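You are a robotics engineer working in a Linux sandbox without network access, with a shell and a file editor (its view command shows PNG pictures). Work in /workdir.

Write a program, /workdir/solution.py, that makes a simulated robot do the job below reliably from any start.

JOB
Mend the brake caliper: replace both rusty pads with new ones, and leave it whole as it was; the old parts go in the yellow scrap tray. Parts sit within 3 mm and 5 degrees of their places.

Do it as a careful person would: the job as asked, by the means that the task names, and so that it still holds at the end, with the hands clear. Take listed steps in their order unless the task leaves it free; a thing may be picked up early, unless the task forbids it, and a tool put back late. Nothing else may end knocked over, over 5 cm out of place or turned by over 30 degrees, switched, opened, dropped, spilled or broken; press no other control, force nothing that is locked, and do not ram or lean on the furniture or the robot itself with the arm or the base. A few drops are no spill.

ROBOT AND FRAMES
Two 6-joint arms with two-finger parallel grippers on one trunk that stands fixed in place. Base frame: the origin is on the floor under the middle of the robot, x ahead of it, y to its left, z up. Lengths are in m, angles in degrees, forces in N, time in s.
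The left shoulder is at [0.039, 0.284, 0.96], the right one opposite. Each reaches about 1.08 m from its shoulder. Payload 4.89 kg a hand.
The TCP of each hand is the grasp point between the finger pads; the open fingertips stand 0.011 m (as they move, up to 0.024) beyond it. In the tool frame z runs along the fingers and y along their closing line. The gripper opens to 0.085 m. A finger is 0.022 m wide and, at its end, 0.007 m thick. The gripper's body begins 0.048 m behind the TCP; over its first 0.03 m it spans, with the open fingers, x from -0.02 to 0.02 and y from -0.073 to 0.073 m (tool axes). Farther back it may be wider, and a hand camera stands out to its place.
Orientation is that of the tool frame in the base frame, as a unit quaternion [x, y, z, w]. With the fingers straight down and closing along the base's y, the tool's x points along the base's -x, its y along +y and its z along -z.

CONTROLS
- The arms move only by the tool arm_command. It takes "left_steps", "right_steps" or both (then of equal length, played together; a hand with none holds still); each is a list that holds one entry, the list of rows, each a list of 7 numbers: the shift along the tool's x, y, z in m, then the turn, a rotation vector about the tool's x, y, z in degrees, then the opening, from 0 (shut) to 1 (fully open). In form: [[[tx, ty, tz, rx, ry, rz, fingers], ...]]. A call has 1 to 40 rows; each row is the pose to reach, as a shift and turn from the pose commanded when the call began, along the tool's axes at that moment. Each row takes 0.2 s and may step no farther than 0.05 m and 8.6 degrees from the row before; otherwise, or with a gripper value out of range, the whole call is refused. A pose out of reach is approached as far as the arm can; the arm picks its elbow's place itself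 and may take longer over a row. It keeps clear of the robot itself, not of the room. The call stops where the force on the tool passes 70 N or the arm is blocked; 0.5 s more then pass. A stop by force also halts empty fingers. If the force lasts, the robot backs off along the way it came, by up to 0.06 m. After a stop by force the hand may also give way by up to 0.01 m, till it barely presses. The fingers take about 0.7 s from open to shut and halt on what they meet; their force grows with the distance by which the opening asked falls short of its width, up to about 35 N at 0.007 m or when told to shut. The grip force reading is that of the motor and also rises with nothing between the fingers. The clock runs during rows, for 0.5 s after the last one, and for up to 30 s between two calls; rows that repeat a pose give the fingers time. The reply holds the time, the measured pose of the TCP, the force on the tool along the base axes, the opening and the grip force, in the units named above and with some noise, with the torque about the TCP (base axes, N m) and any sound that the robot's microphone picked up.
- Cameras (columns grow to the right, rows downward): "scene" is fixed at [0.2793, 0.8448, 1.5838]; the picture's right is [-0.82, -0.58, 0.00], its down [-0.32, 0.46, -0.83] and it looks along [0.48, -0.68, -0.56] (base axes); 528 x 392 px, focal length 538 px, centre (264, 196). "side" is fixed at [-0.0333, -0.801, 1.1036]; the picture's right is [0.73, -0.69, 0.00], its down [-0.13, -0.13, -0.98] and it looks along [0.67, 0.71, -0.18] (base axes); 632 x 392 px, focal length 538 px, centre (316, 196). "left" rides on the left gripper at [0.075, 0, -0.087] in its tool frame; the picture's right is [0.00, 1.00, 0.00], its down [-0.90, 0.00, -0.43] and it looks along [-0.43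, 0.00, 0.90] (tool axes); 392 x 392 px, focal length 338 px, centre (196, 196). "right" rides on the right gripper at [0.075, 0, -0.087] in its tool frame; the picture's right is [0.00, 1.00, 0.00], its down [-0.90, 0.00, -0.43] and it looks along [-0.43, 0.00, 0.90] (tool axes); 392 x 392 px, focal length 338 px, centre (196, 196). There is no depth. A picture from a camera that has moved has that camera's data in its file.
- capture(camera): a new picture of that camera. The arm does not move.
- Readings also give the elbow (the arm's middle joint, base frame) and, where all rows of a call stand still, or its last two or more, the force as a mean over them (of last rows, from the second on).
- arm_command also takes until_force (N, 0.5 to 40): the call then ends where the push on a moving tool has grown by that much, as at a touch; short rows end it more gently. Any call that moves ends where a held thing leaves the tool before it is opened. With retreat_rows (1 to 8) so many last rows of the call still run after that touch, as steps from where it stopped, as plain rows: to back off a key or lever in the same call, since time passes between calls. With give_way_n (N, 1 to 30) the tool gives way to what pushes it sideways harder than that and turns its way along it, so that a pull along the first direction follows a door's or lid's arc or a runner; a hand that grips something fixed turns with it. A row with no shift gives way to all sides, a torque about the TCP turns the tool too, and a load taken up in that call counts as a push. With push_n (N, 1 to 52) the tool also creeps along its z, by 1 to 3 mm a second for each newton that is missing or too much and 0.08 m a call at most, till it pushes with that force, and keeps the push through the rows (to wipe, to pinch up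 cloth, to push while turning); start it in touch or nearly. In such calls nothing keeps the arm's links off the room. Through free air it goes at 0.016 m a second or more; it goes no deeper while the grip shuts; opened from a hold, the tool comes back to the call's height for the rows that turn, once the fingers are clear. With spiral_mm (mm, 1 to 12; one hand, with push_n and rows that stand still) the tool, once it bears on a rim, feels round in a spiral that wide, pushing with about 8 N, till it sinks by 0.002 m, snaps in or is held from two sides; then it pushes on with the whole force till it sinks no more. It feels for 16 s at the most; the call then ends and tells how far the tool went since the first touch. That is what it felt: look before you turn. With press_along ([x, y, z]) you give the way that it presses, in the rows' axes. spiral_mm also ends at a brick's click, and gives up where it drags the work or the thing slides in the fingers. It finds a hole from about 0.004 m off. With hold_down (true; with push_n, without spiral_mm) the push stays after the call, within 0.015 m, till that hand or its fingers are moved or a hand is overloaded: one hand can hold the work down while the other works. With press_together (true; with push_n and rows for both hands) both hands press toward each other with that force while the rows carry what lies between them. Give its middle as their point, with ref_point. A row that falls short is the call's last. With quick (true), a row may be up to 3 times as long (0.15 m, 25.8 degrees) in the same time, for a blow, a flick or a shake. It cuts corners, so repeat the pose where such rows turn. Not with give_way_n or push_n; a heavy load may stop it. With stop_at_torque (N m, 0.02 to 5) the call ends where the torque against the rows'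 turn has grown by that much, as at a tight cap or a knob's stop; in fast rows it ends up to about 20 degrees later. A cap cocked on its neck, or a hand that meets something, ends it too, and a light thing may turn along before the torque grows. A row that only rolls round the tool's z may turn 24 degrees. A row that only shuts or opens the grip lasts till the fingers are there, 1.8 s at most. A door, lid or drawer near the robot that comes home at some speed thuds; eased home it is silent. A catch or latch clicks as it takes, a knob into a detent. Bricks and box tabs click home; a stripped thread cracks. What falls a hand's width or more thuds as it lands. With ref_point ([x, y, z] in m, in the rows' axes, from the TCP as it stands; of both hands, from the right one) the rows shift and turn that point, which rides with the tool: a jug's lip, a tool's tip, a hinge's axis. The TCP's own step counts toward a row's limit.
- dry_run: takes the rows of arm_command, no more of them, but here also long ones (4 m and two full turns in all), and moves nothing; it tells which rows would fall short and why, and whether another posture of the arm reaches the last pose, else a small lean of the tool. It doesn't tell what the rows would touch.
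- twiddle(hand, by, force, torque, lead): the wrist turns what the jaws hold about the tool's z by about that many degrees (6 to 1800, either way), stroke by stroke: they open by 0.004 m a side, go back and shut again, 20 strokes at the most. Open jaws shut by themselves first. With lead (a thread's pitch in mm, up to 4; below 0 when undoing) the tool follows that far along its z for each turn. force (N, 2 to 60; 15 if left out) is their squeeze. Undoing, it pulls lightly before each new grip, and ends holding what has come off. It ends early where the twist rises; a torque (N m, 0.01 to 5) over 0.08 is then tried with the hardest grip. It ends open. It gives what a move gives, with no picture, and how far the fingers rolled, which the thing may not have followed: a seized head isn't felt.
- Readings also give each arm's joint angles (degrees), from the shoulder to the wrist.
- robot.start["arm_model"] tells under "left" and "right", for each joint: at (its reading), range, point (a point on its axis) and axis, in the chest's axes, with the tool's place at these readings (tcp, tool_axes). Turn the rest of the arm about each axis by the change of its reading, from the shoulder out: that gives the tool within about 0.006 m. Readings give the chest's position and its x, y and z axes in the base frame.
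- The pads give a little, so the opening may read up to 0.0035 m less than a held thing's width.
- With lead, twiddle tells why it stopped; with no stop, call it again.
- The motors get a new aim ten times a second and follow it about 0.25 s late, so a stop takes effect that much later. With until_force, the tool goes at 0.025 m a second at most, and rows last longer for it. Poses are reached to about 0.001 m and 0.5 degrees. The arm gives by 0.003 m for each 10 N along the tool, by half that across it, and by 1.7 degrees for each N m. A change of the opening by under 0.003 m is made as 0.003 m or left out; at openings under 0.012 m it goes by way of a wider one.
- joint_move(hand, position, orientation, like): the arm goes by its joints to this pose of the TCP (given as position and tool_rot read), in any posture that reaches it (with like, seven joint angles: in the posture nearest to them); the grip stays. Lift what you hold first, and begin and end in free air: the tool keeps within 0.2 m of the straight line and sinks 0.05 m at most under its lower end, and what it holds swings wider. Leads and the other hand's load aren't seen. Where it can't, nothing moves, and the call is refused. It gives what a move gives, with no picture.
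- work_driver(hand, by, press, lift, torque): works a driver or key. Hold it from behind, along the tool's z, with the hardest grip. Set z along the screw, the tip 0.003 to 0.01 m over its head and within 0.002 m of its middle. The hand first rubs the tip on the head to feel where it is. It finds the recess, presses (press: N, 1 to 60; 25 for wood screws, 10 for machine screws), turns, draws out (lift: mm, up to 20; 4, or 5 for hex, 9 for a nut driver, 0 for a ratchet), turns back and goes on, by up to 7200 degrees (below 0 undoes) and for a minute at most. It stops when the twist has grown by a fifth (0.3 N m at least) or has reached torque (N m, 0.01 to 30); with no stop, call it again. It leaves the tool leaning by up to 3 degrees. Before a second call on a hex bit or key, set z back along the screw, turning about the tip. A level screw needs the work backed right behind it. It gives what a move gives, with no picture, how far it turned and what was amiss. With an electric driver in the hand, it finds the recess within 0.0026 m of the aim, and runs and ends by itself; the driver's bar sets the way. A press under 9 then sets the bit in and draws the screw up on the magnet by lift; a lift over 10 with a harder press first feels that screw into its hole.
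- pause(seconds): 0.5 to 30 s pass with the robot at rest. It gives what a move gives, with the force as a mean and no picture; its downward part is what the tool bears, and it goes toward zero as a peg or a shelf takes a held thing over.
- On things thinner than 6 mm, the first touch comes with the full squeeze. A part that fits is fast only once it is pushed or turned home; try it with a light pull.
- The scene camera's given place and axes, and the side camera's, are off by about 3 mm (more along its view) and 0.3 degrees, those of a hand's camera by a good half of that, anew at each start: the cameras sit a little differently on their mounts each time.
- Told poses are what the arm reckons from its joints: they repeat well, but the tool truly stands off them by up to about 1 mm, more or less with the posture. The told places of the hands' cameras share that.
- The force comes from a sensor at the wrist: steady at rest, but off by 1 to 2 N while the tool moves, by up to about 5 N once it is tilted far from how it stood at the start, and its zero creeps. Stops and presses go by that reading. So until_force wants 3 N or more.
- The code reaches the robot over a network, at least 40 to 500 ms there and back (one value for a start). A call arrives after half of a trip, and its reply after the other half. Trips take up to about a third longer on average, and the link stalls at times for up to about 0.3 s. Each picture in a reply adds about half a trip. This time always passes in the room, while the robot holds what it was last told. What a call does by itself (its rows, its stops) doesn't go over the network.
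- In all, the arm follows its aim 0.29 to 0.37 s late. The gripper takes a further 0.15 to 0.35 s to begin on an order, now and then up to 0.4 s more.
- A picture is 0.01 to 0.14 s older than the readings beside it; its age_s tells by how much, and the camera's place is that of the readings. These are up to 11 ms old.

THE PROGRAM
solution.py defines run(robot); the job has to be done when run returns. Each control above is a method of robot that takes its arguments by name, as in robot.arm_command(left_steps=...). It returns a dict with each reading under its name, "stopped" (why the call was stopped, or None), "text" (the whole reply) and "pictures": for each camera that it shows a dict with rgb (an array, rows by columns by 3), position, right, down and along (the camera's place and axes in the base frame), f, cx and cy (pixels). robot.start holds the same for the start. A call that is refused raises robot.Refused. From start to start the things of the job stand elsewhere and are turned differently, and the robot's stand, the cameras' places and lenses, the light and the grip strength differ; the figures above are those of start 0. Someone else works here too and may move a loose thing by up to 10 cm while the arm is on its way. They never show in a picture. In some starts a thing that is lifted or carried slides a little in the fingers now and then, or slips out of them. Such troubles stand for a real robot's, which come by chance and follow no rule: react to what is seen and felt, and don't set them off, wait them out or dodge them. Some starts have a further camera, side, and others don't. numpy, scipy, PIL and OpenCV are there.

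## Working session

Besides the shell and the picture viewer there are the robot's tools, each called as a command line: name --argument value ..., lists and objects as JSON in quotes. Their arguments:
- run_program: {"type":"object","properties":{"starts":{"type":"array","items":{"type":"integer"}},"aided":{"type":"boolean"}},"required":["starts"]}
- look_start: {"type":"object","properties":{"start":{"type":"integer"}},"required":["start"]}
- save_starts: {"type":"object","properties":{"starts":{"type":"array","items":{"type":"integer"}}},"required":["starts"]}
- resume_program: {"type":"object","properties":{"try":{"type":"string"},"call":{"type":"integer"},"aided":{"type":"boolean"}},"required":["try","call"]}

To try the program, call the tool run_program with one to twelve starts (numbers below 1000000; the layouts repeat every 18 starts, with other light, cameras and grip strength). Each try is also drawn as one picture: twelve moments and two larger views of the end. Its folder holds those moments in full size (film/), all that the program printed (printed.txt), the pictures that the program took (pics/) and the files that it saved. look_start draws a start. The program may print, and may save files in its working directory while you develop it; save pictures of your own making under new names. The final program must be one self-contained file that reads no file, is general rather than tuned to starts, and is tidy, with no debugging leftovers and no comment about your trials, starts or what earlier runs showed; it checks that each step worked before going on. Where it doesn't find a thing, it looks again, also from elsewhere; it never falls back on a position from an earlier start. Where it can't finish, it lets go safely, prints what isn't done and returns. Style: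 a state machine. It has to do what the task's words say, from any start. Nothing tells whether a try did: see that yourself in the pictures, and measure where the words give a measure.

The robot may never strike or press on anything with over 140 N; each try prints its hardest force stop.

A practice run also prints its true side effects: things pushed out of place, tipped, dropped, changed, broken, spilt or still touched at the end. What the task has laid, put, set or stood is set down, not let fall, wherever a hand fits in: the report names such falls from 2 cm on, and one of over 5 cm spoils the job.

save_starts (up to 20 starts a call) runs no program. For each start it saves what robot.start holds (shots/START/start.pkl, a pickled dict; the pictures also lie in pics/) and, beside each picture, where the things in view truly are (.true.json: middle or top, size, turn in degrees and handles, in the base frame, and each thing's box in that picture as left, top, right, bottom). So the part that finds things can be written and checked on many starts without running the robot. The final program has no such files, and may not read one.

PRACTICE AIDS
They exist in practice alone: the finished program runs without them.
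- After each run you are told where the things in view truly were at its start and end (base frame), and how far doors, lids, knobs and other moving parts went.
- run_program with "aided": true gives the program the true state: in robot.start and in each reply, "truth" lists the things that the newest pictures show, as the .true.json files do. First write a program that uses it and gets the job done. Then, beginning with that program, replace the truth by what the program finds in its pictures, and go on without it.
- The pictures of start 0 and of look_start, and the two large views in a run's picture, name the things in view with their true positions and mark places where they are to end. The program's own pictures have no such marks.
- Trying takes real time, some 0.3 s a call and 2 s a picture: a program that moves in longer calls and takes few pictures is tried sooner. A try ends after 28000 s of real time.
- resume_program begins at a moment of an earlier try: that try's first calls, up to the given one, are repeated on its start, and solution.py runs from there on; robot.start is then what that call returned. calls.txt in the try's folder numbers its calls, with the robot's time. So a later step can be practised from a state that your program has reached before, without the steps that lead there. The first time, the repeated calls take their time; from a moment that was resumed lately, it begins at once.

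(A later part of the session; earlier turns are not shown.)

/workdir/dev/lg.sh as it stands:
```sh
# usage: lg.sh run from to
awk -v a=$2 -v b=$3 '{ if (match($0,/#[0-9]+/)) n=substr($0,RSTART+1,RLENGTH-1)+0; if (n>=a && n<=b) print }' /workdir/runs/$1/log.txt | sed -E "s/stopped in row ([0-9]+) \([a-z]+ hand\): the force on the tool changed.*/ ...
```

```bash
cd /workdir; bash dev/lg.sh 011_start0 0 200 170
```

```text
 #10 find caliper q0.77 err [1.6 -3.1 0.8] yaw 21.5/22 tilt 0.0/0
 #10 find tray q0.50 err [-2.6 -0.5 -0.8] yaw -179.6/0 tilt 0.0/0
 #10 find pad rack q0.86 
 #10 find leaflet q0.64 
 #10 find pin rest q0.97 
== #10 draw_pin cpu 4
 #13 28s r {uf10} F[-2.2 0.6 0.9] gap 27.6 
 #14 see caliper q0.75 err [1.2 -1.7 0.1] yaw 21.2/22 tilt 0.2/0
 #16 36s l {uf10} F[-0.8 0.2 -0.6] gap 0.0 
 #17 see caliper q0.76 err [1.4 -1.7 0. ] yaw 21.2/22 tilt 0.2/0
 #19 39s l {uf5} F[-1.1 0.4 -0.3] gap 0.0 STOP7
 #20 42s l {'push_n': 30, 'hold_down': True} F[-7.9 2.1 30.7] gap 0.0 
 #21 see caliper q0.83 err [0.8 -1.9 0.1] yaw 21.2/22 tilt 0.3/0
 #22 see caliper q0.85 err [0.8 -1.9 0.1] yaw 21.1/22 tilt 0.3/0
 #22 see pin q0.72 err [1.2 -1.6 -0.4] yaw 21.1/22 tilt 0.3/90 in caliper [-52.4 -26. 80. ] [-0. 0. -0.]
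 #23 46s r {uf8} F[-1.6 0.6 0.2] gap 27.6 
 took pin right tip [-2.5 0. -7. ] t30 cam [-0.9 0. -0.5] gap 14.0
 #25 50s r {uf40} F[11.1 7.4 -0.1] gap 14.0 
 #26 53s r {uf40} F[-0.9 1.2 0.9] gap 14.0 
 #27 55s r {uf40} F[-1.1 0.9 -0.4] gap 14.0 
 #31 70s r {uf10} F[-1.7 0.9 -0.1] gap 13.6 
 #32 hand pin q0.43 tip [-2.5 0. -8.6] t30.0 err [2.8 -0.4 0.7] yaw -0.1/0 tilt 0.0/88
 #32 see pin rest q0.96 
 #33 76s r {uf3} F[-1.5 0.9 0.6] gap 13.6 STOP21
 release at [0.2 0.3 -1. ]
 #36 see pin q0.83 err [1. -1.1 0.6] yaw -0.4/0 tilt 0.0/90 in pin rest [-33.8 -20.1 21.3] [0. 0. -0.2]
== #36 draw_pin cpu 9
 #38 86s r {uf10} F[-2.2 0.5 0.8] gap 28.0 
 #39 see caliper q0.83 err [0.5 -1.6 0.3] yaw 21.4/22 tilt 0.2/0
 #41 94s l {uf10} F[-0.2 -0.8 -1.1] gap 0.0 
 #42 see caliper q0.84 err [0.6 -1.7 0.3] yaw 21.4/22 tilt 0.1/0
 #44 97s l {uf5} F[-0.2 -0.4 -0.2] gap 0.0 STOP6
 #45 100s l {'push_n': 30, 'hold_down': True} F[-7.8 1.4 30.1] gap 0.0 
 #46 see caliper q0.78 err [0.4 -1.8 0.4] yaw 21.3/22 tilt 0.1/0
 #47 see caliper q0.81 err [0.3 -1.8 0.5] yaw 21.4/22 tilt 0.1/0
 #47 see pin q0.75 err [0.9 -1.2 0.1] yaw 21.4/22 tilt 0.1/90 in caliper [-52.7 26.1 80. ] [-0. -0. 0.]
 #48 104s r {uf8} F[-2.6 0.9 0.7] gap 28.0 
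 took pin right tip [-2.5 0. -7. ] t30 cam [-0.9 0. -0.5] gap 14.0
 #50 108s r {uf40} F[8.5 5.4 -1.7] gap 14.0 
 #51 111s r {uf40} F[-1.7 0.4 0.9] gap 14.0 
 #52 113s r {uf40} F[-1.7 0.8 0.4] gap 14.0 
 #56 128s r {uf10} F[-1.5 1. 0.8] gap 13.6 
 #57 hand pin q0.40 tip [-2.5 -0. -8.9] t30.0 err [2. -0.3 0.9] yaw -0.1/0 tilt 0.1/88
 #57 see pin rest q0.96 
 #58 134s r {uf3} F[-1. 1.3 0.2] gap 13.6 STOP21
 release at [0.8 -0.2 0.6]
 #61 see pin q0.89 err [0.5 -1. 0.7] yaw -0.3/0 tilt 0.1/90 in pin rest [-33.5 20.1 21.4] [-0. -0. -0.]
== #61 scrap_pad cpu 16
 #63 see caliper q0.74 err [0.3 -1.6 0.6] yaw 21.4/22 tilt 0.1/0
 #63 see rusty pad q0.72 err [-0. -0.4 0.1] yaw 21.3/-158 tilt 0.2/0 in caliper [-23.9 -0. 26. ] [-0.1 0.3 -0. ]
 #64 144s r {uf8} F[-1.9 0.4 0.4] gap 38.0 
 took rusty pad right tip [4.1 0. 69.9] t28 cam [-0.9 0. -0.5] gap 24.0
 #66 150s r {uf15} F[-1.7 0.5 -2.3] gap 24.0 
 #68 159s r {uf10} F[-1.7 -0.7 -1.6] gap 24.0 
 #69 hand rusty pad q0.88 tip [4.4 -0.3 70.2] t27.6 err [0.4 1. 0. ] yaw -89.7/91 tilt 74.5/75
 #69 see tray q0.96 err [-0.5 -0.1 -0.9] yaw -180.0/0 tilt 0.2/0
 #70 163s r {uf5} F[-1.3 0.4 1.3] gap 24.0 
 #71 165s r {uf25} F[-2. 0.6 0.9] gap 24.0 
 release at [5.3 -0.2 0.7]
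 #74 see rusty pad q0.85 err [0.5 0.1 -0.1] yaw 128.5/90 tilt 90.1/90 in tray [0.4 7. 9.9] [-69.5 69.5 69.1]
== #74 scrap_pad cpu 17
 #76 see caliper q0.87 err [0.4 -1.7 0.2] yaw 21.4/22 tilt 0.1/0
 #76 see rusty pad q0.68 err [-0.5 1.5 -0.1] yaw -158.5/22 tilt 0.4/0 in caliper [23.7 -0.1 26.1] [-0.9 0.1 -179.9]
 #77 178s r {uf8} F[-2.2 0.9 0.2] gap 38.4 
 took rusty pad right tip [-4.1 0. 69.9] t28 cam [0.9 -0. -0.5] gap 24.0
 #79 183s r {uf15} F[-1.6 0.4 -1.9] gap 24.0 
 #81 193s r {uf10} F[-2.2 -0.3 -2.1] gap 24.0 
 #82 hand rusty pad q0.85 tip [-4. 0.2 70.9] t27.9 err [-0.5 -1.2 -1.1] yaw 90.7/-90 tilt 75.1/74
 #82 see tray q0.88 err [-0.5 1.5 -0.5] yaw -180.0/0 tilt 0.2/0
 #83 197s r {uf5} F[-1.4 -0.5 -1.3] gap 24.0 
 #84 198s r {uf25} F[-2.8 -0.8 1. ] gap 24.0 
 release at [-0.9 0. 0.8]
 #87 see rusty pad q0.87 err [-1.1 -0.6 -0.7] yaw -86.4/-89 tilt 91.1/90 in tray [0.2 -88.2 6.9] [-69.9 -70.5 -68.3]
== #87 fit_pad cpu 18
 #89 210s r {uf10} F[-1.7 1. 0.3] gap 38.4 
 #90 see new pad q0.94 err [-1.6 0.4 -0.3] yaw 179.8/0 tilt 0.7/0 in pad rack [35.6 0.4 5.4] [1.2 0.1 179.8]
 #91 212s r {uf8} F[-2. 1.7 0.3] gap 38.4 
 took new pad right tip [-5. 0. 72.1] t42 cam [0.7 -0. -0.7] gap 24.0
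 #93 216s r {uf15} F[-1.9 1.1 -2.5] gap 24.0 
 #94 230s r {uf10} F[-2.5 1.5 -2. ] gap 24.0 
 #95 232s r {uf10} F[-2.5 1.1 -2.4] gap 24.0 
 #96 hand new pad q0.81 tip [-5.6 -0.2 71.6] t41.4 err [-0.8 0.6 -0.1] yaw -158.8/22 tilt 0.7/1
 #96 see caliper q0.78 err [0.6 -1.5 0.2] yaw 21.5/22 tilt 0.1/0
 #98 238s r {uf7} F[-3.5 1.6 -2. ] gap 24.0 STOP20
 release at [0.4 1. 3.2]
 #101 see caliper q0.81 err [0.6 -1.6 0. ] yaw 21.4/22 tilt 0.3/0
 #101 see new pad q0.85 err [-1.4 1.1 -0.6] yaw -158.4/22 tilt 1.0/0 in caliper [23.9 -0.5 25.7] [-1.9 -0.1 -179.8]
== #101 fit_pad cpu 20
 #103 247s r {uf10} F[-1.6 1. 0.5] gap 38.4 
 #104 see new pad q0.94 err [1. -0.7 -0.5] yaw -0.3/-180 tilt 0.3/0 in pad rack [-38.6 0.1 5.3] [-0.1 0.3 -0.3]
 #105 250s r {uf8} F[-1.7 0.5 0.4] gap 38.4 
 took new pad right tip [4.1 0. 69.9] t28 cam [-0.9 0. -0.5] gap 24.0
 #107 254s r {uf15} F[-1.2 0.5 -2.5] gap 24.0 
 #108 268s r {uf10} F[-1.1 0.6 -2.3] gap 24.0 
 #109 271s r {uf10} F[-1.4 0.8 -2.3] gap 24.0 
 #110 hand new pad q0.91 tip [4.1 -0.2 69.4] t27.7 err [0.2 -1.2 -0.2] yaw 20.8/-159 tilt 0.8/1
 #110 see caliper q0.91 err [0.9 -1.8 0.3] yaw 21.4/22 tilt 0.4/0
 #112 278s r {uf7} F[-1.3 0.7 -1.8] gap 24.0 STOP21
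 release at [0.9 0.6 -0.2]
 #115 see caliper q0.75 err [0.6 -1.8 0.3] yaw 21.4/22 tilt 0.3/0
 #115 see new pad q0.85 err [1.2 -0.7 -0.7] yaw 21.4/-158 tilt 0.5/0 in caliper [-23.6 -0.1 25.7] [-0. 0.8 0. ]
== #115 thread_pin cpu 21
 #117 288s r {uf10} F[-1.8 0.4 0.6] gap 28.4 
 #118 see pin q0.81 err [0.8 -1.3 0.6] yaw -0.6/0 tilt 0.1/90 in pin rest [-34. -20. 21.2] [-0. 0. -0.3]
 #119 291s r {uf8} F[-1.2 1.2 0.2] gap 28.4 
 took pin right tip [-2.5 0. -7. ] t30 cam [-0.9 0. -0.5] gap 13.6
 #121 295s r {uf15} F[-1.3 0.6 -0.6] gap 13.6 
 #123 301s r {uf10} F[-1.2 0.4 0.1] gap 13.6 
 #124 hand pin q0.66 tip [-2.5 -0. -6.2] t30.0 err [1.1 -0.9 0.3] yaw 21.1/22 tilt 0.2/90
 #124 see caliper q0.77 err [1.3 -1.9 0.2] yaw 21.1/22 tilt 0.3/0
 #126 308s l {uf10} F[0.9 0.3 -0.4] gap 0.0 
 #127 hand pin q0.61 tip [-2.5 -0. -6. ] t30.0 err [0.8 -1.5 -0.2] yaw 21.1/22 tilt 0.2/90
 #127 see caliper q0.77 err [1.3 -1.9 0.1] yaw 21.1/22 tilt 0.2/0
 #129 311s l {uf5} F[0. 0.4 -0.1] gap 0.0 STOP7
 #130 314s l {'push_n': 30, 'hold_down': True} F[-5.3 2.8 29.2] gap 0.0 
 #131 hand pin q0.64 tip [-2.5 -0. -6.2] t30.0 err [1. -1.4 -0.4] yaw 21.1/22 tilt 0.2/90
 #131 see caliper q0.74 err [1.3 -2. 0. ] yaw 21.2/22 tilt 0.2/0
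 #132 321s r {uf10} F[-2. 0.6 -0.4] gap 13.6 
 #134 326s r {uf7} F[-5. -2.3 -1. ] gap 13.6 
 #135 329s r {uf30} F[-16. -6.7 -0.6] gap 13.6 
 release at [0. 0.3 -0.7]
 #138 335s r {uf10} F[-2.1 0.2 -0.6] gap 28.4 
 #139 see caliper q0.71 err [0.6 -1.6 -0.1] yaw 21.3/22 tilt 0.2/0
 #139 see pin q0.65 err [-0.3 -1.4 -0.4] yaw 21.3/21 tilt 0.2/90 in caliper [-70.9 -25.8 80.2] [0.1 0. 0. ]
 #141 340s r {uf8} F[-1.9 -0.2 0. ] gap 0.0 
 #142 343s r {uf38} F[-27. -9.2 3.3] gap 0.0 
 #144 see caliper q0.85 err [0. -1.5 -0. ] yaw 21.2/22 tilt 0.2/0
 #144 see pin q0.75 err [1.5 -1.2 -0.3] yaw 21.2/22 tilt 0.2/89 in caliper [-51.4 -25.9 80.2] [0.1 0. 0. ]
== #146 thread_pin cpu 24
 #148 360s r {uf10} F[-1.2 0.4 0.3] gap 28.0 
 #149 see pin q0.81 err [0.2 -1.1 0.6] yaw -0.4/0 tilt 0.1/90 in pin rest [-33.7 20. 21.3] [0. -0. -0.1]
 #150 363s r {uf8} F[-1.5 0.8 0.3] gap 28.0 
 took pin right tip [-2.5 0. -7. ] t30 cam [-0.9 0. -0.5] gap 14.0
 #152 367s r {uf15} F[-1.3 0.4 -1.2] gap 14.0 
 #154 372s r {uf10} F[-1.5 0.5 -0.1] gap 14.0 
 #155 hand pin q0.52 tip [-2.5 -0. -6.9] t30.0 err [0.1 -1.1 -0. ] yaw 21.0/21 tilt 0.3/90
 #155 see caliper q0.84 err [-0.3 -1.4 0.4] yaw 21.7/22 tilt 0.1/0
 #157 381s l {uf10} F[-0.2 -1. -2.2] gap 0.0 
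 #158 hand pin q0.58 tip [-2.5 -0. -6.8] t30.0 err [0.1 -1.2 0.1] yaw 21.0/21 tilt 0.3/90
 #158 see caliper q0.77 err [0.1 -1.4 0.4] yaw 21.6/22 tilt 0.1/0
 #160 384s l {uf5} F[-0.8 -0.8 -1.4] gap 0.0 STOP8
 #161 387s l {'push_n': 30, 'hold_down': True} F[-7.5 1.3 30.7] gap 0.0 
 #162 hand pin q0.56 tip [-2.5 -0. -7. ] t30.0 err [0.1 -1.5 0. ] yaw 21.2/21 tilt 0.3/90
 #162 see caliper q0.73 err [0.3 -1.6 0.3] yaw 21.7/22 tilt 0.1/0
 #163 394s r {uf10} F[-1.9 0.7 0.2] gap 14.0 
 #165 399s r {uf7} F[-5.4 -1.2 -0.4] gap 14.0 
 #166 402s r {uf30} F[-14.6 -2.8 0.7] gap 13.6 
 release at [0. 0.3 -0.1]
 #169 408s r {uf10} F[-1.3 0.2 0.4] gap 28.4 
 #170 see caliper q0.70 err [0.4 -1.4 0.4] yaw 21.5/22 tilt 0.1/0
 #170 see pin q0.60 err [-0.2 -0.7 -0. ] yaw 21.5/22 tilt 0.1/90 in caliper [-69.8 26. 80.2] [0.1 0. 0. ]
 #172 412s r {uf8} F[-2. 0.8 0.2] gap 0.0 
 #173 416s r {uf38} F[-29.1 -9.5 3.7] gap 0.0 
 #175 see caliper q0.79 err [-0.3 -1.4 0.4] yaw 21.7/22 tilt 0.1/0
 #175 see pin q0.70 err [1.8 -1.1 0. ] yaw 21.7/21 tilt 0.1/89 in caliper [-51.9 26.1 80.2] [0.1 0. 0. ]
== #177 survey cpu 28
 #188 find caliper q0.76 err [0.8 -3.4 0.7] yaw 21.3/22 tilt 0.1/0
 #188 find tray q0.54 err [-2.8 1.7 -1.1] yaw 179.5/0 tilt 0.2/0
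 #188 find pad rack q0.94 
 #188 find leaflet q0.63 
 #188 find pin rest q0.97 
== #188 finish cpu 32
!! #189 Both pads are changed.
cpu 31
```

View /workdir/runs/011_start0/film.png

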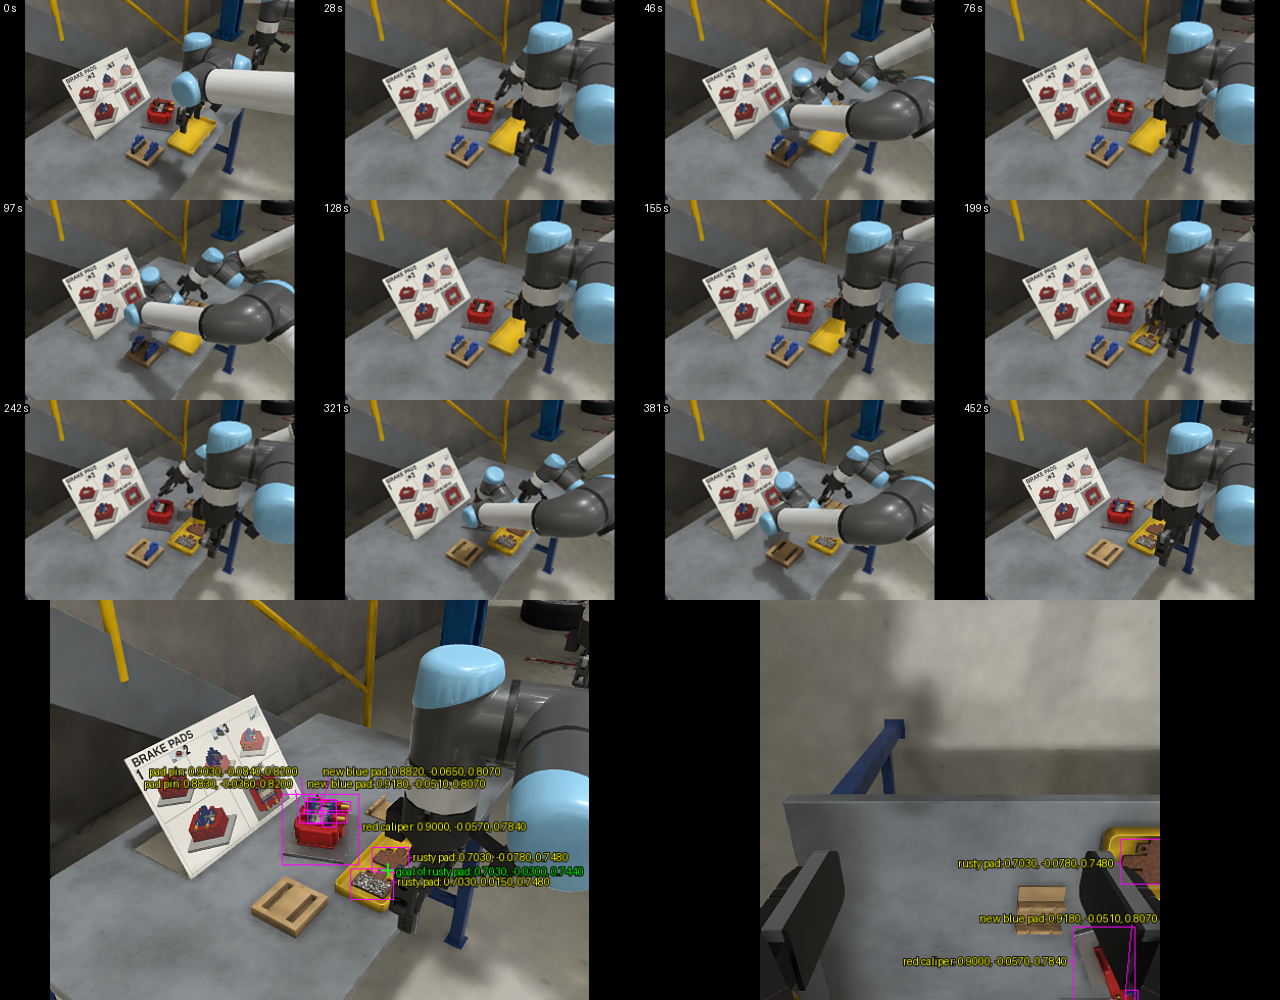

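```bash
cd /workdir; for r in 4 22; do echo == $r; bash dev/lg.sh 011_start$r 0 200 170 | grep -E "pin|==|!!|uf3|uf7" | head -70; done
```

```text
== 4
 #10 find pin rest q0.68 
== #10 draw_pin cpu 4
 #22 see pin q0.60 err [0.8 -0.8 0.3] yaw 72.7/73 tilt 0.2/90 in caliper [-52.5 -26.1 80. ] [-0. 0. 0.]
 took pin right tip [-2.5 0. -7. ] t30 cam [-0.9 0. -0.5] gap 13.9
 #32 hand pin q0.14 FAILED tip [-2.5 0. -7. ] t30.0 err [1.1 -1.3 0. ] yaw 30.1/30 tilt 3.0/85
 #33 85s r {uf3} F[-0.4 -0.5 1.2] gap 13.9 STOP17
 #36 see pin q0.00 c0.33 err [2.5 0.9 0.2] yaw 31.6/30 tilt 2.9/87 in table [724.5 203. 7.4] [-0.7 2.8 31.6]
== #36 draw_pin cpu 12
 #47 see pin q0.60 err [1.7 -0.9 -0.4] yaw 73.0/73 tilt 0.4/90 in caliper [-52.2 26. 80. ] [0. -0. 0.]
 took pin right tip [-2.5 0. -7. ] t30 cam [-0.9 0. -0.5] gap 13.9
 #57 hand pin q0.51 tip [-2.5 0. -8.6] t30.0 err [1.7 -0.8 0.6] yaw 119.8/120 tilt 3.0/86
 #58 150s r {uf3} F[1. -0.2 0.9] gap 13.9 STOP18
 #61 see pin q0.00 c0.34 err [0.7 0.1 0.2] yaw 120.1/121 tilt 2.9/87 in table [691.6 139.8 7.4] [-3. 1.7 120.1]
== #61 scrap_pad cpu 19
== #74 scrap_pad cpu 21
== #87 fit_pad cpu 23
 #98 269s r {uf7} F[-0.1 -0.8 0. ] gap 24.0 STOP21
== #101 fit_pad cpu 25
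 #112 309s r {uf7} F[-1.2 -0.6 -0.1] gap 24.0 STOP20
== #115 thread_pin cpu 26
 #118 see pin q0.00 c0.34 err [1.1 1.5 0.2] yaw 31.7/30 tilt 2.9/87 in table [723.1 202.7 7.4] [-0.7 2.8 31.7]
 took pin right tip [2. 0. -1.5] t25 cam [-0.9 0. -0.4] gap 13.9
 #123 hand pin q0.78 tip [2. 0. -2.] t25.0 err [-0.1 -0.6 1.2] yaw 73.3/73 tilt 0.3/90
 #126 hand pin q0.75 tip [2. -0. -1.6] t25.0 err [0.4 -0.3 0.4] yaw 73.3/73 tilt 0.3/91
 #130 hand pin q0.77 tip [2. 0. -1.6] t25.0 err [0.6 -0.6 0. ] yaw 73.3/73 tilt 0.3/91
 #133 362s r {uf7} F[-3.3 -7.1 0. ] gap 13.7 
 #134 365s r {uf30} F[-5.8 -17.4 1.2] gap 13.7 
 #138 see pin q0.54 err [-0.3 -0.3 0.4] yaw 72.8/73 tilt 0.1/91 in caliper [-72.2 -26.1 80. ] [0.2 -0. 0. ]
 #141 382s r {uf38} F[-13.2 -22.9 2.2] gap 0.0 
 #143 see pin q0.64 err [1.5 -0.9 0.3] yaw 72.8/73 tilt 0.2/90 in caliper [-51.6 -26.1 80. ] [0.2 -0. 0. ]
== #145 thread_pin cpu 31
 #148 see pin q0.00 c0.34 err [-1.4 -1.2 0.2] yaw 120.5/121 tilt 2.9/87 in table [694.1 138.9 7.5] [-3. 1.8 120.5]
 took pin right tip [2. 0. -3.] t20 cam [-0.9 0. -0.3] gap 13.7
 #153 hand pin q0.74 tip [2. 0. -4.1] t20.0 err [-1.1 -0.8 1.6] yaw 72.7/72 tilt 0.5/90
 #156 hand pin q0.73 tip [2. 0. -3.7] t20.0 err [-0.8 -0.5 1.5] yaw 72.7/73 tilt 0.5/90
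 #160 hand pin q0.78 tip [2. 0. -4.] t20.0 err [-0.9 -0.7 1.3] yaw 72.7/73 tilt 0.6/90
 #163 441s r {uf7} F[-1.3 -4.1 -0.2] gap 13.7 STOP15
 #164 444s r {uf30} F[-10.3 -19.1 2.6] gap 13.7 
 #168 see pin q0.47 err [0.4 -1.1 0.1] yaw 73.1/73 tilt 0.2/90 in caliper [-74. 25.9 79.9] [0.1 -0. 0. ]
 #171 460s r {uf38} F[-12.1 -23.9 1.5] gap 0.0 
 #173 see pin q0.58 err [1.5 -0.9 0.7] yaw 73.1/73 tilt 0.2/90 in caliper [-51.6 26. 80. ] [0.1 -0. 0. ]
== #175 survey cpu 35
 #186 find pin rest q0.68 
== #186 finish cpu 39
!! #187 Both pads are changed.
== 22
 #10 find pin rest q0.82 
== #10 draw_pin cpu 5
 #22 see pin q0.77 err [0.5 -0.4 -0.8] yaw 72.6/73 tilt 0.4/90 in caliper [-52.5 -26.2 80. ] [-0. -0. 0.]
 took pin right tip [-2.5 0. -7. ] t30 cam [-0.9 0. -0.5] gap 14.0
 #32 hand pin q0.43 tip [-2.5 -0. -8.5] t30.0 err [-0.1 -0.1 0.8] yaw 29.8/30 tilt 2.8/86
 #33 81s r {uf3} F[0.7 -0.5 0.3] gap 14.0 STOP18
 #36 see pin q0.00 c0.38 err [-0. 0.8 0.1] yaw 33.4/30 tilt 2.9/87 in table [724.2 197.4 7.4] [-0.7 2.9 33.4]
== #36 draw_pin cpu 11
 #47 see pin q0.71 err [1. -0.5 -1.4] yaw 72.8/73 tilt 0.5/90 in caliper [-52.7 26. 80. ] [-0. -0. 0.]
 took pin right tip [-2.5 0. -7. ] t30 cam [-0.9 0. -0.5] gap 14.0
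 #57 hand pin q0.52 tip [-2.5 -0. -8.4] t30.0 err [1.6 0.4 -0.2] yaw 119.8/120 tilt 3.0/86
 #58 142s r {uf3} F[0.1 0.1 2.7] gap 14.0 STOP18
 #61 see pin q0.00 c0.38 err [0.4 -0.6 0.2] yaw 120.3/120 tilt 2.9/87 in table [694.5 139. 7.5] [-3. 1.8 120.3]
== #61 scrap_pad cpu 17
== #74 scrap_pad cpu 19
== #87 fit_pad cpu 21
 #99 258s l {uf7} F[0.1 0.7 -0.7] gap 24.1 STOP21
== #102 fit_pad cpu 22
 #114 302s r {uf7} F[0.6 0.1 2. ] gap 24.1 STOP21
== #117 thread_pin cpu 24
 #120 see pin q0.00 c0.37 err [-0.4 0.5 0.1] yaw 33.7/30 tilt 2.9/87 in table [724.2 196.8 7.5] [-0.7 2.9 33.7]
 took pin right tip [2. 0. -3.] t20 cam [-0.9 0. -0.3] gap 14.0
 #125 hand pin q0.88 tip [2. -0. -3.] t20.0 err [-0.3 0.3 -0.4] yaw 72.9/73 tilt 0.4/91
 #128 hand pin q0.77 tip [2. -0. -2.9] t20.0 err [-0.2 0.1 -1.8] yaw 72.9/74 tilt 0.4/92
 #132 hand pin q0.84 tip [2. -0. -3.] t20.0 err [-0.6 -0.1 -1.9] yaw 72.9/74 tilt 0.4/92
 #135 353s r {uf7} F[-1.8 -5.1 0.9] gap 13.7 
 #136 356s r {uf30} F[-8.2 -14.6 3. ] gap 13.7 
 #140 see pin q0.54 err [1.2 -0.8 -1.2] yaw 73.2/74 tilt 0.0/90 in caliper [-69.7 25.9 79.9] [0. -0. 0.]
 #143 371s r {uf38} F[-11.1 -23.1 3.4] gap 0.0 
 #145 see pin q0.58 err [1.5 -0.5 -1. ] yaw 73.1/73 tilt 0.1/89 in caliper [-51.5 26. 79.9] [0. -0. 0.]
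== #147 thread_pin cpu 28
 #150 see pin q0.00 c0.38 err [-0.2 -0.8 0.2] yaw 120.1/120 tilt 2.9/87 in table [694.9 138.5 7.5] [-3. 1.7 120.1]
 took pin right tip [2. 0. -1.5] t25 cam [-0.9 0. -0.4] gap 14.0
 #155 hand pin q0.80 tip [2. 0. -1.6] t25.0 err [-0.2 -0.9 0.3] yaw 73.4/74 tilt 0.2/90
 #158 hand pin q0.78 tip [2. -0. -1.1] t25.0 err [-0.1 -1. -0.4] yaw 73.4/74 tilt 0.2/90
 #162 hand pin q0.86 tip [2. -0. -1.2] t25.0 err [-0.8 -0.2 -0.6] yaw 73.4/74 tilt 0.2/90
 #165 428s r {uf7} F[-0.7 -4.3 1.1] gap 13.7 
 #166 431s r {uf30} F[-7.4 -17. 1.7] gap 13.7 
 #170 see pin q0.60 err [0.3 -0.2 -0.9] yaw 73.0/73 tilt 0.2/90 in caliper [-74. -26.1 79.9] [0. 0. 0.]
 #173 447s r {uf38} F[-12.1 -20.2 5.6] gap 0.0 
 #175 see pin q0.68 err [1.9 -0.6 -1.4] yaw 72.8/73 tilt 0.2/90 in caliper [-51.3 -26.1 80. ] [0. 0. 0.]
== #177 survey cpu 32
 #188 find pin rest q0.85 
== #188 finish cpu 38
!! #189 Both pads are changed.
```

run_program --starts '[101,102,103,104,105,106,107,109,110,111,117,118]' --aided true

```text
start 101: the program ran to its end; ended at 498 s after 193 calls; force stops 0; side effects: none; picture: runs/012_start101/film.png
truly, at the start (base frame, m): red caliper middle [0.878, -0.029, 0.784], turned -80.0 degrees; new blue pad middle [0.842, 0.24, 0.787], turned -90.0 degrees; new blue pad middle [0.778, 0.24, 0.787], turned 90.0 degrees; pad pin middle [0.867, -0.004, 0.82], turned -80.0 degrees; pad pin middle [0.876, -0.055, 0.82], turned -80.0 degrees; rusty pad middle [0.901, -0.025, 0.807], turned -80.0 degrees; rusty pad middle [0.856, -0.032, 0.807], turned 100.0 degrees; scrap top [0.703, 0.02, 0.744], turned -90.0 degrees; yellow scrap tray middle [0.703, 0.02, 0.754], turned -90.0 degrees
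truly, at the end (base frame, m): red caliper middle [0.879, -0.029, 0.784], turned -80.0 degrees; new blue pad middle [0.897, -0.026, 0.807], turned -80.0 degrees; new blue pad middle [0.859, -0.032, 0.807], turned 100.0 degrees; pad pin middle [0.867, -0.004, 0.82], turned -80.0 degrees; pad pin middle [0.876, -0.055, 0.82], turned -80.0 degrees; rusty pad middle [0.703, -0.029, 0.748], turned 180.0 degrees; rusty pad middle [0.703, 0.069, 0.748], turned -180.0 degrees; scrap top [0.703, 0.02, 0.744], turned -90.0 degrees
#193 Both pads are changed.

start 102: the program ran to its end; ended at 633 s after 235 calls; force stops 0; side effects: none; picture: runs/012_start102/film.png
truly, at the start (base frame, m): red caliper middle [0.897, -0.107, 0.784], turned -98.0 degrees; new blue pad middle [0.842, 0.14, 0.787], turned -90.0 degrees; new blue pad middle [0.778, 0.14, 0.787], turned 90.0 degrees; pad pin middle [0.893, -0.08, 0.82], turned -98.0 degrees; pad pin middle [0.886, -0.131, 0.82], turned -98.0 degrees; rusty pad middle [0.919, -0.11, 0.807], turned -98.0 degrees; rusty pad middle [0.875, -0.104, 0.807], turned 82.0 degrees; scrap top [0.703, -0.08, 0.744], turned -90.0 degrees; yellow scrap tray middle [0.703, -0.08, 0.754], turned -90.0 degrees
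truly, at the end (base frame, m): red caliper middle [0.897, -0.107, 0.784], turned -98.0 degrees; new blue pad middle [0.916, -0.109, 0.807], turned -98.0 degrees; new blue pad middle [0.878, -0.104, 0.807], turned 82.0 degrees; pad pin middle [0.831, -0.27, 0.763], turned -90.0 degrees; pad pin middle [0.887, -0.132, 0.82], turned -98.0 degrees; rusty pad middle [0.703, -0.035, 0.748], turned -180.0 degrees; rusty pad middle [0.702, -0.128, 0.748], turned 0.0 degrees; scrap top [0.703, -0.08, 0.744], turned -90.0 degrees
#61 set_aside: the pin isn't where it should be
#163 thread_pin: no hand can take the pin to its place
#174 thread_pin: no hand can take the pin to its place
#184 thread_pin: no hand can take the pin to its place
#194 thread_pin: no hand can take the pin to its place
#204 thread_pin: no hand can take the pin to its place
#214 thread_pin: no hand can take the pin to its place
#224 thread_pin: no hand can take the pin to its place
#234 thread_pin: no hand can take the pin to its place
#235 Not done: 0 rusty pad(s) not in the tray, 0 new pad(s) not fitted, 1 pin(s) not home.

start 103: the program ran to its end; ended at 528 s after 194 calls; force stops 0; side effects: none; picture: runs/012_start103/film.png
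truly, at the start (base frame, m): red caliper middle [0.873, 0.098, 0.784], turned 27.0 degrees; new blue pad middle [0.66, 0.042, 0.787], turned 0.0 degrees; new blue pad middle [0.66, -0.022, 0.787], turned 180.0 degrees; pad pin middle [0.853, 0.08, 0.82], turned 27.0 degrees; pad pin middle [0.899, 0.104, 0.82], turned 27.0 degrees; rusty pad middle [0.863, 0.118, 0.807], turned 27.0 degrees; rusty pad middle [0.883, 0.078, 0.807], turned -153.0 degrees; scrap top [0.88, -0.097, 0.744], turned 0.0 degrees; brake pad leaflet middle [0.707, 0.35, 0.873], turned 3.0 degrees
truly, at the end (base frame, m): red caliper middle [0.873, 0.098, 0.784], turned 27.0 degrees; new blue pad middle [0.865, 0.115, 0.807], turned 27.0 degrees; new blue pad middle [0.882, 0.081, 0.807], turned -152.0 degrees; pad pin middle [0.9, 0.102, 0.82], turned 27.0 degrees; pad pin middle [0.854, 0.08, 0.82], turned 27.0 degrees; rusty pad middle [0.929, -0.1, 0.748], turned -93.0 degrees; rusty pad middle [0.833, -0.095, 0.748], turned 0.0 degrees; scrap top [0.88, -0.097, 0.744], turned 0.0 degrees; brake pad leaflet middle [0.707, 0.35, 0.873], turned 3.0 degrees
#194 Both pads are changed.

start 104: the program ran to its end; ended at 507 s after 189 calls; force stops 0; side effects: none; picture: runs/012_start104/film.png
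truly, at the start (base frame, m): red caliper middle [0.925, -0.15, 0.784], turned -98.0 degrees; new blue pad middle [0.842, 0.09, 0.787], turned -90.0 degrees; new blue pad middle [0.778, 0.09, 0.787], turned 90.0 degrees; pad pin middle [0.921, -0.123, 0.82], turned -98.0 degrees; pad pin middle [0.914, -0.175, 0.82], turned -98.0 degrees; rusty pad middle [0.947, -0.153, 0.807], turned -98.0 degrees; rusty pad middle [0.902, -0.147, 0.807], turned 82.0 degrees; scrap top [0.738, -0.098, 0.744], turned -91.0 degrees; yellow scrap tray middle [0.738, -0.098, 0.754], turned -91.0 degrees
truly, at the end (base frame, m): red caliper middle [0.925, -0.15, 0.784], turned -98.0 degrees; new blue pad middle [0.944, -0.152, 0.807], turned -98.0 degrees; new blue pad middle [0.906, -0.148, 0.807], turned 82.0 degrees; pad pin middle [0.921, -0.124, 0.82], turned -98.0 degrees; pad pin middle [0.914, -0.175, 0.82], turned -98.0 degrees; rusty pad middle [0.738, -0.051, 0.748], turned 179.0 degrees; rusty pad middle [0.738, -0.158, 0.748], turned 180.0 degrees; scrap top [0.738, -0.098, 0.744], turned -91.0 degrees
#189 Both pads are changed.

start 105: the program ran to its end; ended at 456 s after 189 calls; force stops 0; side effects: none; picture: runs/012_start105/film.png
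truly, at the start (base frame, m): red caliper middle [0.901, -0.144, 0.784], turned -61.0 degrees; new blue pad middle [0.842, 0.09, 0.787], turned -90.0 degrees; new blue pad middle [0.778, 0.09, 0.787], turned 90.0 degrees; pad pin middle [0.882, -0.125, 0.82], turned -61.0 degrees; pad pin middle [0.908, -0.17, 0.82], turned -61.0 degrees; rusty pad middle [0.921, -0.133, 0.807], turned -61.0 degrees; rusty pad middle [0.882, -0.155, 0.807], turned 119.0 degrees; scrap top [0.703, -0.13, 0.744], turned -90.0 degrees; yellow scrap tray middle [0.703, -0.13, 0.754], turned -90.0 degrees
truly, at the end (base frame, m): red caliper middle [0.902, -0.144, 0.784], turned -61.0 degrees; new blue pad middle [0.919, -0.135, 0.807], turned -61.0 degrees; new blue pad middle [0.885, -0.154, 0.807], turned 119.0 degrees; pad pin middle [0.883, -0.125, 0.82], turned -61.0 degrees; pad pin middle [0.908, -0.17, 0.82], turned -61.0 degrees; rusty pad middle [0.703, -0.179, 0.748], turned 180.0 degrees; rusty pad middle [0.703, -0.067, 0.748], turned 0.0 degrees; scrap top [0.703, -0.13, 0.744], turned -90.0 degrees
#189 Both pads are changed.

start 106: the program ran to its end; ended at 580 s after 243 calls; force stops 0; side effects: none; picture: runs/012_start106/film.png
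truly, at the start (base frame, m): red caliper middle [0.921, -0.113, 0.784], turned -91.0 degrees; new blue pad middle [0.842, 0.14, 0.787], turned -90.0 degrees; new blue pad middle [0.778, 0.14, 0.787], turned 90.0 degrees; pad pin middle [0.914, -0.087, 0.82], turned -91.0 degrees; pad pin middle [0.913, -0.139, 0.82], turned -91.0 degrees; rusty pad middle [0.943, -0.113, 0.807], turned -91.0 degrees; rusty pad middle [0.898, -0.112, 0.807], turned 89.0 degrees; scrap top [0.703, -0.08, 0.744], turned -90.0 degrees; yellow scrap tray middle [0.703, -0.08, 0.754], turned -90.0 degrees
truly, at the end (base frame, m): red caliper middle [0.921, -0.113, 0.784], turned -91.0 degrees; new blue pad middle [0.94, -0.114, 0.807], turned -91.0 degrees; new blue pad middle [0.902, -0.112, 0.807], turned 89.0 degrees; pad pin middle [0.915, -0.087, 0.82], turned -92.0 degrees; pad pin middle [0.913, -0.139, 0.82], turned -92.0 degrees; rusty pad middle [0.703, -0.033, 0.748], turned 180.0 degrees; rusty pad middle [0.703, -0.137, 0.748], turned -180.0 degrees; scrap top [0.703, -0.08, 0.744], turned -90.0 degrees
#51 draw_pin: the pin slipped out of the fingers
#199 press_pin: the pin isn't where it should be
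#243 Both pads are changed.

start 107: the program ran to its end; ended at 516 s after 209 calls; force stops 0; side effects: none; picture: runs/012_start107/film.png
truly, at the start (base frame, m): red caliper middle [0.9, -0.075, 0.784], turned -106.0 degrees; new blue pad middle [0.842, 0.19, 0.787], turned -90.0 degrees; new blue pad middle [0.778, 0.19, 0.787], turned 90.0 degrees; pad pin middle [0.9, -0.048, 0.82], turned -106.0 degrees; pad pin middle [0.886, -0.099, 0.82], turned -106.0 degrees; rusty pad middle [0.922, -0.082, 0.807], turned -106.0 degrees; rusty pad middle [0.879, -0.069, 0.807], turned 74.0 degrees; scrap top [0.703, -0.03, 0.744], turned -90.0 degrees; yellow scrap tray middle [0.703, -0.03, 0.754], turned -90.0 degrees
truly, at the end (base frame, m): red caliper middle [0.901, -0.076, 0.784], turned -106.0 degrees; new blue pad middle [0.919, -0.081, 0.807], turned -106.0 degrees; new blue pad middle [0.882, -0.071, 0.807], turned 74.0 degrees; pad pin middle [0.901, -0.049, 0.82], turned -106.0 degrees; pad pin middle [0.887, -0.099, 0.82], turned -106.0 degrees; rusty pad middle [0.703, 0.016, 0.748], turned -180.0 degrees; rusty pad middle [0.703, -0.089, 0.748], turned -180.0 degrees; scrap top [0.703, -0.03, 0.744], turned -90.0 degrees
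#94 fit_pad: the new pad slipped out of the fingers
#209 Both pads are changed.

start 109: the program ran to its end; ended at 483 s after 189 calls; force stops 0; side effects: none; picture: runs/012_start109/film.png
truly, at the start (base frame, m): red caliper middle [0.903, -0.129, 0.784], turned -109.0 degrees; new blue pad middle [0.842, 0.09, 0.787], turned -90.0 degrees; new blue pad middle [0.778, 0.09, 0.787], turned 90.0 degrees; pad pin middle [0.905, -0.102, 0.82], turned -109.0 degrees; pad pin middle [0.888, -0.151, 0.82], turned -109.0 degrees; rusty pad middle [0.924, -0.136, 0.807], turned -109.0 degrees; rusty pad middle [0.882, -0.122, 0.807], turned 71.0 degrees; scrap top [0.703, -0.13, 0.744], turned -90.0 degrees
truly, at the end (base frame, m): red caliper middle [0.903, -0.129, 0.784], turned -109.0 degrees; new blue pad middle [0.921, -0.135, 0.807], turned -109.0 degrees; new blue pad middle [0.886, -0.123, 0.807], turned 71.0 degrees; pad pin middle [0.905, -0.102, 0.82], turned -109.0 degrees; pad pin middle [0.888, -0.151, 0.82], turned -109.0 degrees; rusty pad middle [0.703, -0.18, 0.748], turned 180.0 degrees; rusty pad middle [0.702, -0.069, 0.748], turned 0.0 degrees; scrap top [0.703, -0.13, 0.744], turned -90.0 degrees
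#189 Both pads are changed.

start 110: the program ran to its end; ended at 505 s after 189 calls; force stops 0; side effects: none; picture: runs/012_start110/film.png
truly, at the start (base frame, m): red caliper middle [0.896, -0.055, 0.784], turned -69.0 degrees; new blue pad middle [0.842, 0.14, 0.787], turned -90.0 degrees; new blue pad middle [0.778, 0.14, 0.787], turned 90.0 degrees; pad pin middle [0.88, -0.033, 0.82], turned -69.0 degrees; pad pin middle [0.898, -0.082, 0.82], turned -69.0 degrees; rusty pad middle [0.917, -0.047, 0.807], turned -69.0 degrees; rusty pad middle [0.874, -0.063, 0.807], turned 111.0 degrees; scrap top [0.703, -0.08, 0.744], turned -90.0 degrees; yellow scrap tray middle [0.703, -0.08, 0.754], turned -90.0 degrees
truly, at the end (base frame, m): red caliper middle [0.896, -0.055, 0.784], turned -69.0 degrees; new blue pad middle [0.914, -0.048, 0.807], turned -69.0 degrees; new blue pad middle [0.878, -0.062, 0.807], turned 111.0 degrees; pad pin middle [0.88, -0.033, 0.82], turned -69.0 degrees; pad pin middle [0.899, -0.082, 0.82], turned -69.0 degrees; rusty pad middle [0.703, -0.034, 0.748], turned -180.0 degrees; rusty pad middle [0.702, -0.129, 0.748], turned -1.0 degrees; scrap top [0.703, -0.08, 0.744], turned -90.0 degrees
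#189 Both pads are changed.

start 111: the program ran to its end; ended at 520 s after 219 calls; force stops 0; side effects: none; picture: runs/012_start111/film.png
truly, at the start (base frame, m): red caliper middle [0.871, -0.117, 0.784], turned -94.0 degrees; new blue pad middle [0.842, 0.14, 0.787], turned -90.0 degrees; new blue pad middle [0.778, 0.14, 0.787], turned 90.0 degrees; pad pin middle [0.866, -0.09, 0.82], turned -94.0 degrees; pad pin middle [0.862, -0.142, 0.82], turned -94.0 degrees; rusty pad middle [0.894, -0.118, 0.807], turned -94.0 degrees; rusty pad middle [0.849, -0.115, 0.807], turned 86.0 degrees; scrap top [0.703, -0.08, 0.744], turned -90.0 degrees; yellow scrap tray middle [0.703, -0.08, 0.754], turned -90.0 degrees
truly, at the end (base frame, m): red caliper middle [0.872, -0.117, 0.784], turned -94.0 degrees; new blue pad middle [0.89, -0.118, 0.807], turned -94.0 degrees; new blue pad middle [0.853, -0.116, 0.807], turned 86.0 degrees; pad pin middle [0.867, -0.091, 0.82], turned -94.0 degrees; pad pin middle [0.863, -0.142, 0.82], turned -94.0 degrees; rusty pad middle [0.703, -0.032, 0.748], turned -180.0 degrees; rusty pad middle [0.703, -0.139, 0.748], turned -180.0 degrees; scrap top [0.703, -0.08, 0.744], turned -90.0 degrees
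#177 press_pin: the pin doesn't go home
#219 Both pads are changed.

start 117: the program ran to its end; ended at 461 s after 189 calls; force stops 0; side effects: none; picture: runs/012_start117/film.png
truly, at the start (base frame, m): red caliper middle [0.905, -0.09, 0.784], turned -97.0 degrees; new blue pad middle [0.842, 0.19, 0.787], turned -90.0 degrees; new blue pad middle [0.778, 0.19, 0.787], turned 90.0 degrees; pad pin middle [0.901, -0.063, 0.82], turned -97.0 degrees; pad pin middle [0.895, -0.115, 0.82], turned -97.0 degrees; rusty pad middle [0.927, -0.093, 0.807], turned -97.0 degrees; rusty pad middle [0.883, -0.087, 0.807], turned 83.0 degrees; scrap top [0.703, -0.03, 0.744], turned -90.0 degrees; yellow scrap tray middle [0.703, -0.03, 0.754], turned -90.0 degrees
truly, at the end (base frame, m): red caliper middle [0.905, -0.09, 0.784], turned -97.0 degrees; new blue pad middle [0.924, -0.093, 0.807], turned -97.0 degrees; new blue pad middle [0.886, -0.087, 0.807], turned 83.0 degrees; pad pin middle [0.901, -0.063, 0.82], turned -97.0 degrees; pad pin middle [0.895, -0.115, 0.82], turned -97.0 degrees; rusty pad middle [0.703, 0.019, 0.748], turned -180.0 degrees; rusty pad middle [0.702, -0.088, 0.748], turned -180.0 degrees; scrap top [0.703, -0.03, 0.744], turned -90.0 degrees
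#189 Both pads are changed.

start 118: the program ran to its end; ended at 482 s after 189 calls; force stops 0; side effects: none; picture: runs/012_start118/film.png
truly, at the start (base frame, m): red caliper middle [0.939, -0.186, 0.784], turned -85.0 degrees; new blue pad middle [0.842, 0.09, 0.787], turned -90.0 degrees; new blue pad middle [0.778, 0.09, 0.787], turned 90.0 degrees; pad pin middle [0.93, -0.161, 0.82], turned -85.0 degrees; pad pin middle [0.934, -0.213, 0.82], turned -85.0 degrees; rusty pad middle [0.962, -0.184, 0.807], turned -85.0 degrees; rusty pad middle [0.917, -0.188, 0.807], turned 95.0 degrees; scrap top [0.703, -0.13, 0.744], turned -90.0 degrees; yellow scrap tray middle [0.703, -0.13, 0.754], turned -90.0 degrees
truly, at the end (base frame, m): red caliper middle [0.94, -0.186, 0.784], turned -86.0 degrees; new blue pad middle [0.959, -0.184, 0.807], turned -85.0 degrees; new blue pad middle [0.921, -0.188, 0.807], turned 95.0 degrees; pad pin middle [0.931, -0.161, 0.82], turned -85.0 degrees; pad pin middle [0.935, -0.213, 0.82], turned -85.0 degrees; rusty pad middle [0.703, -0.08, 0.748], turned 180.0 degrees; rusty pad middle [0.702, -0.189, 0.748], turned 180.0 degrees; scrap top [0.703, -0.13, 0.744], turned -90.0 degrees
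#189 Both pads are changed.
```

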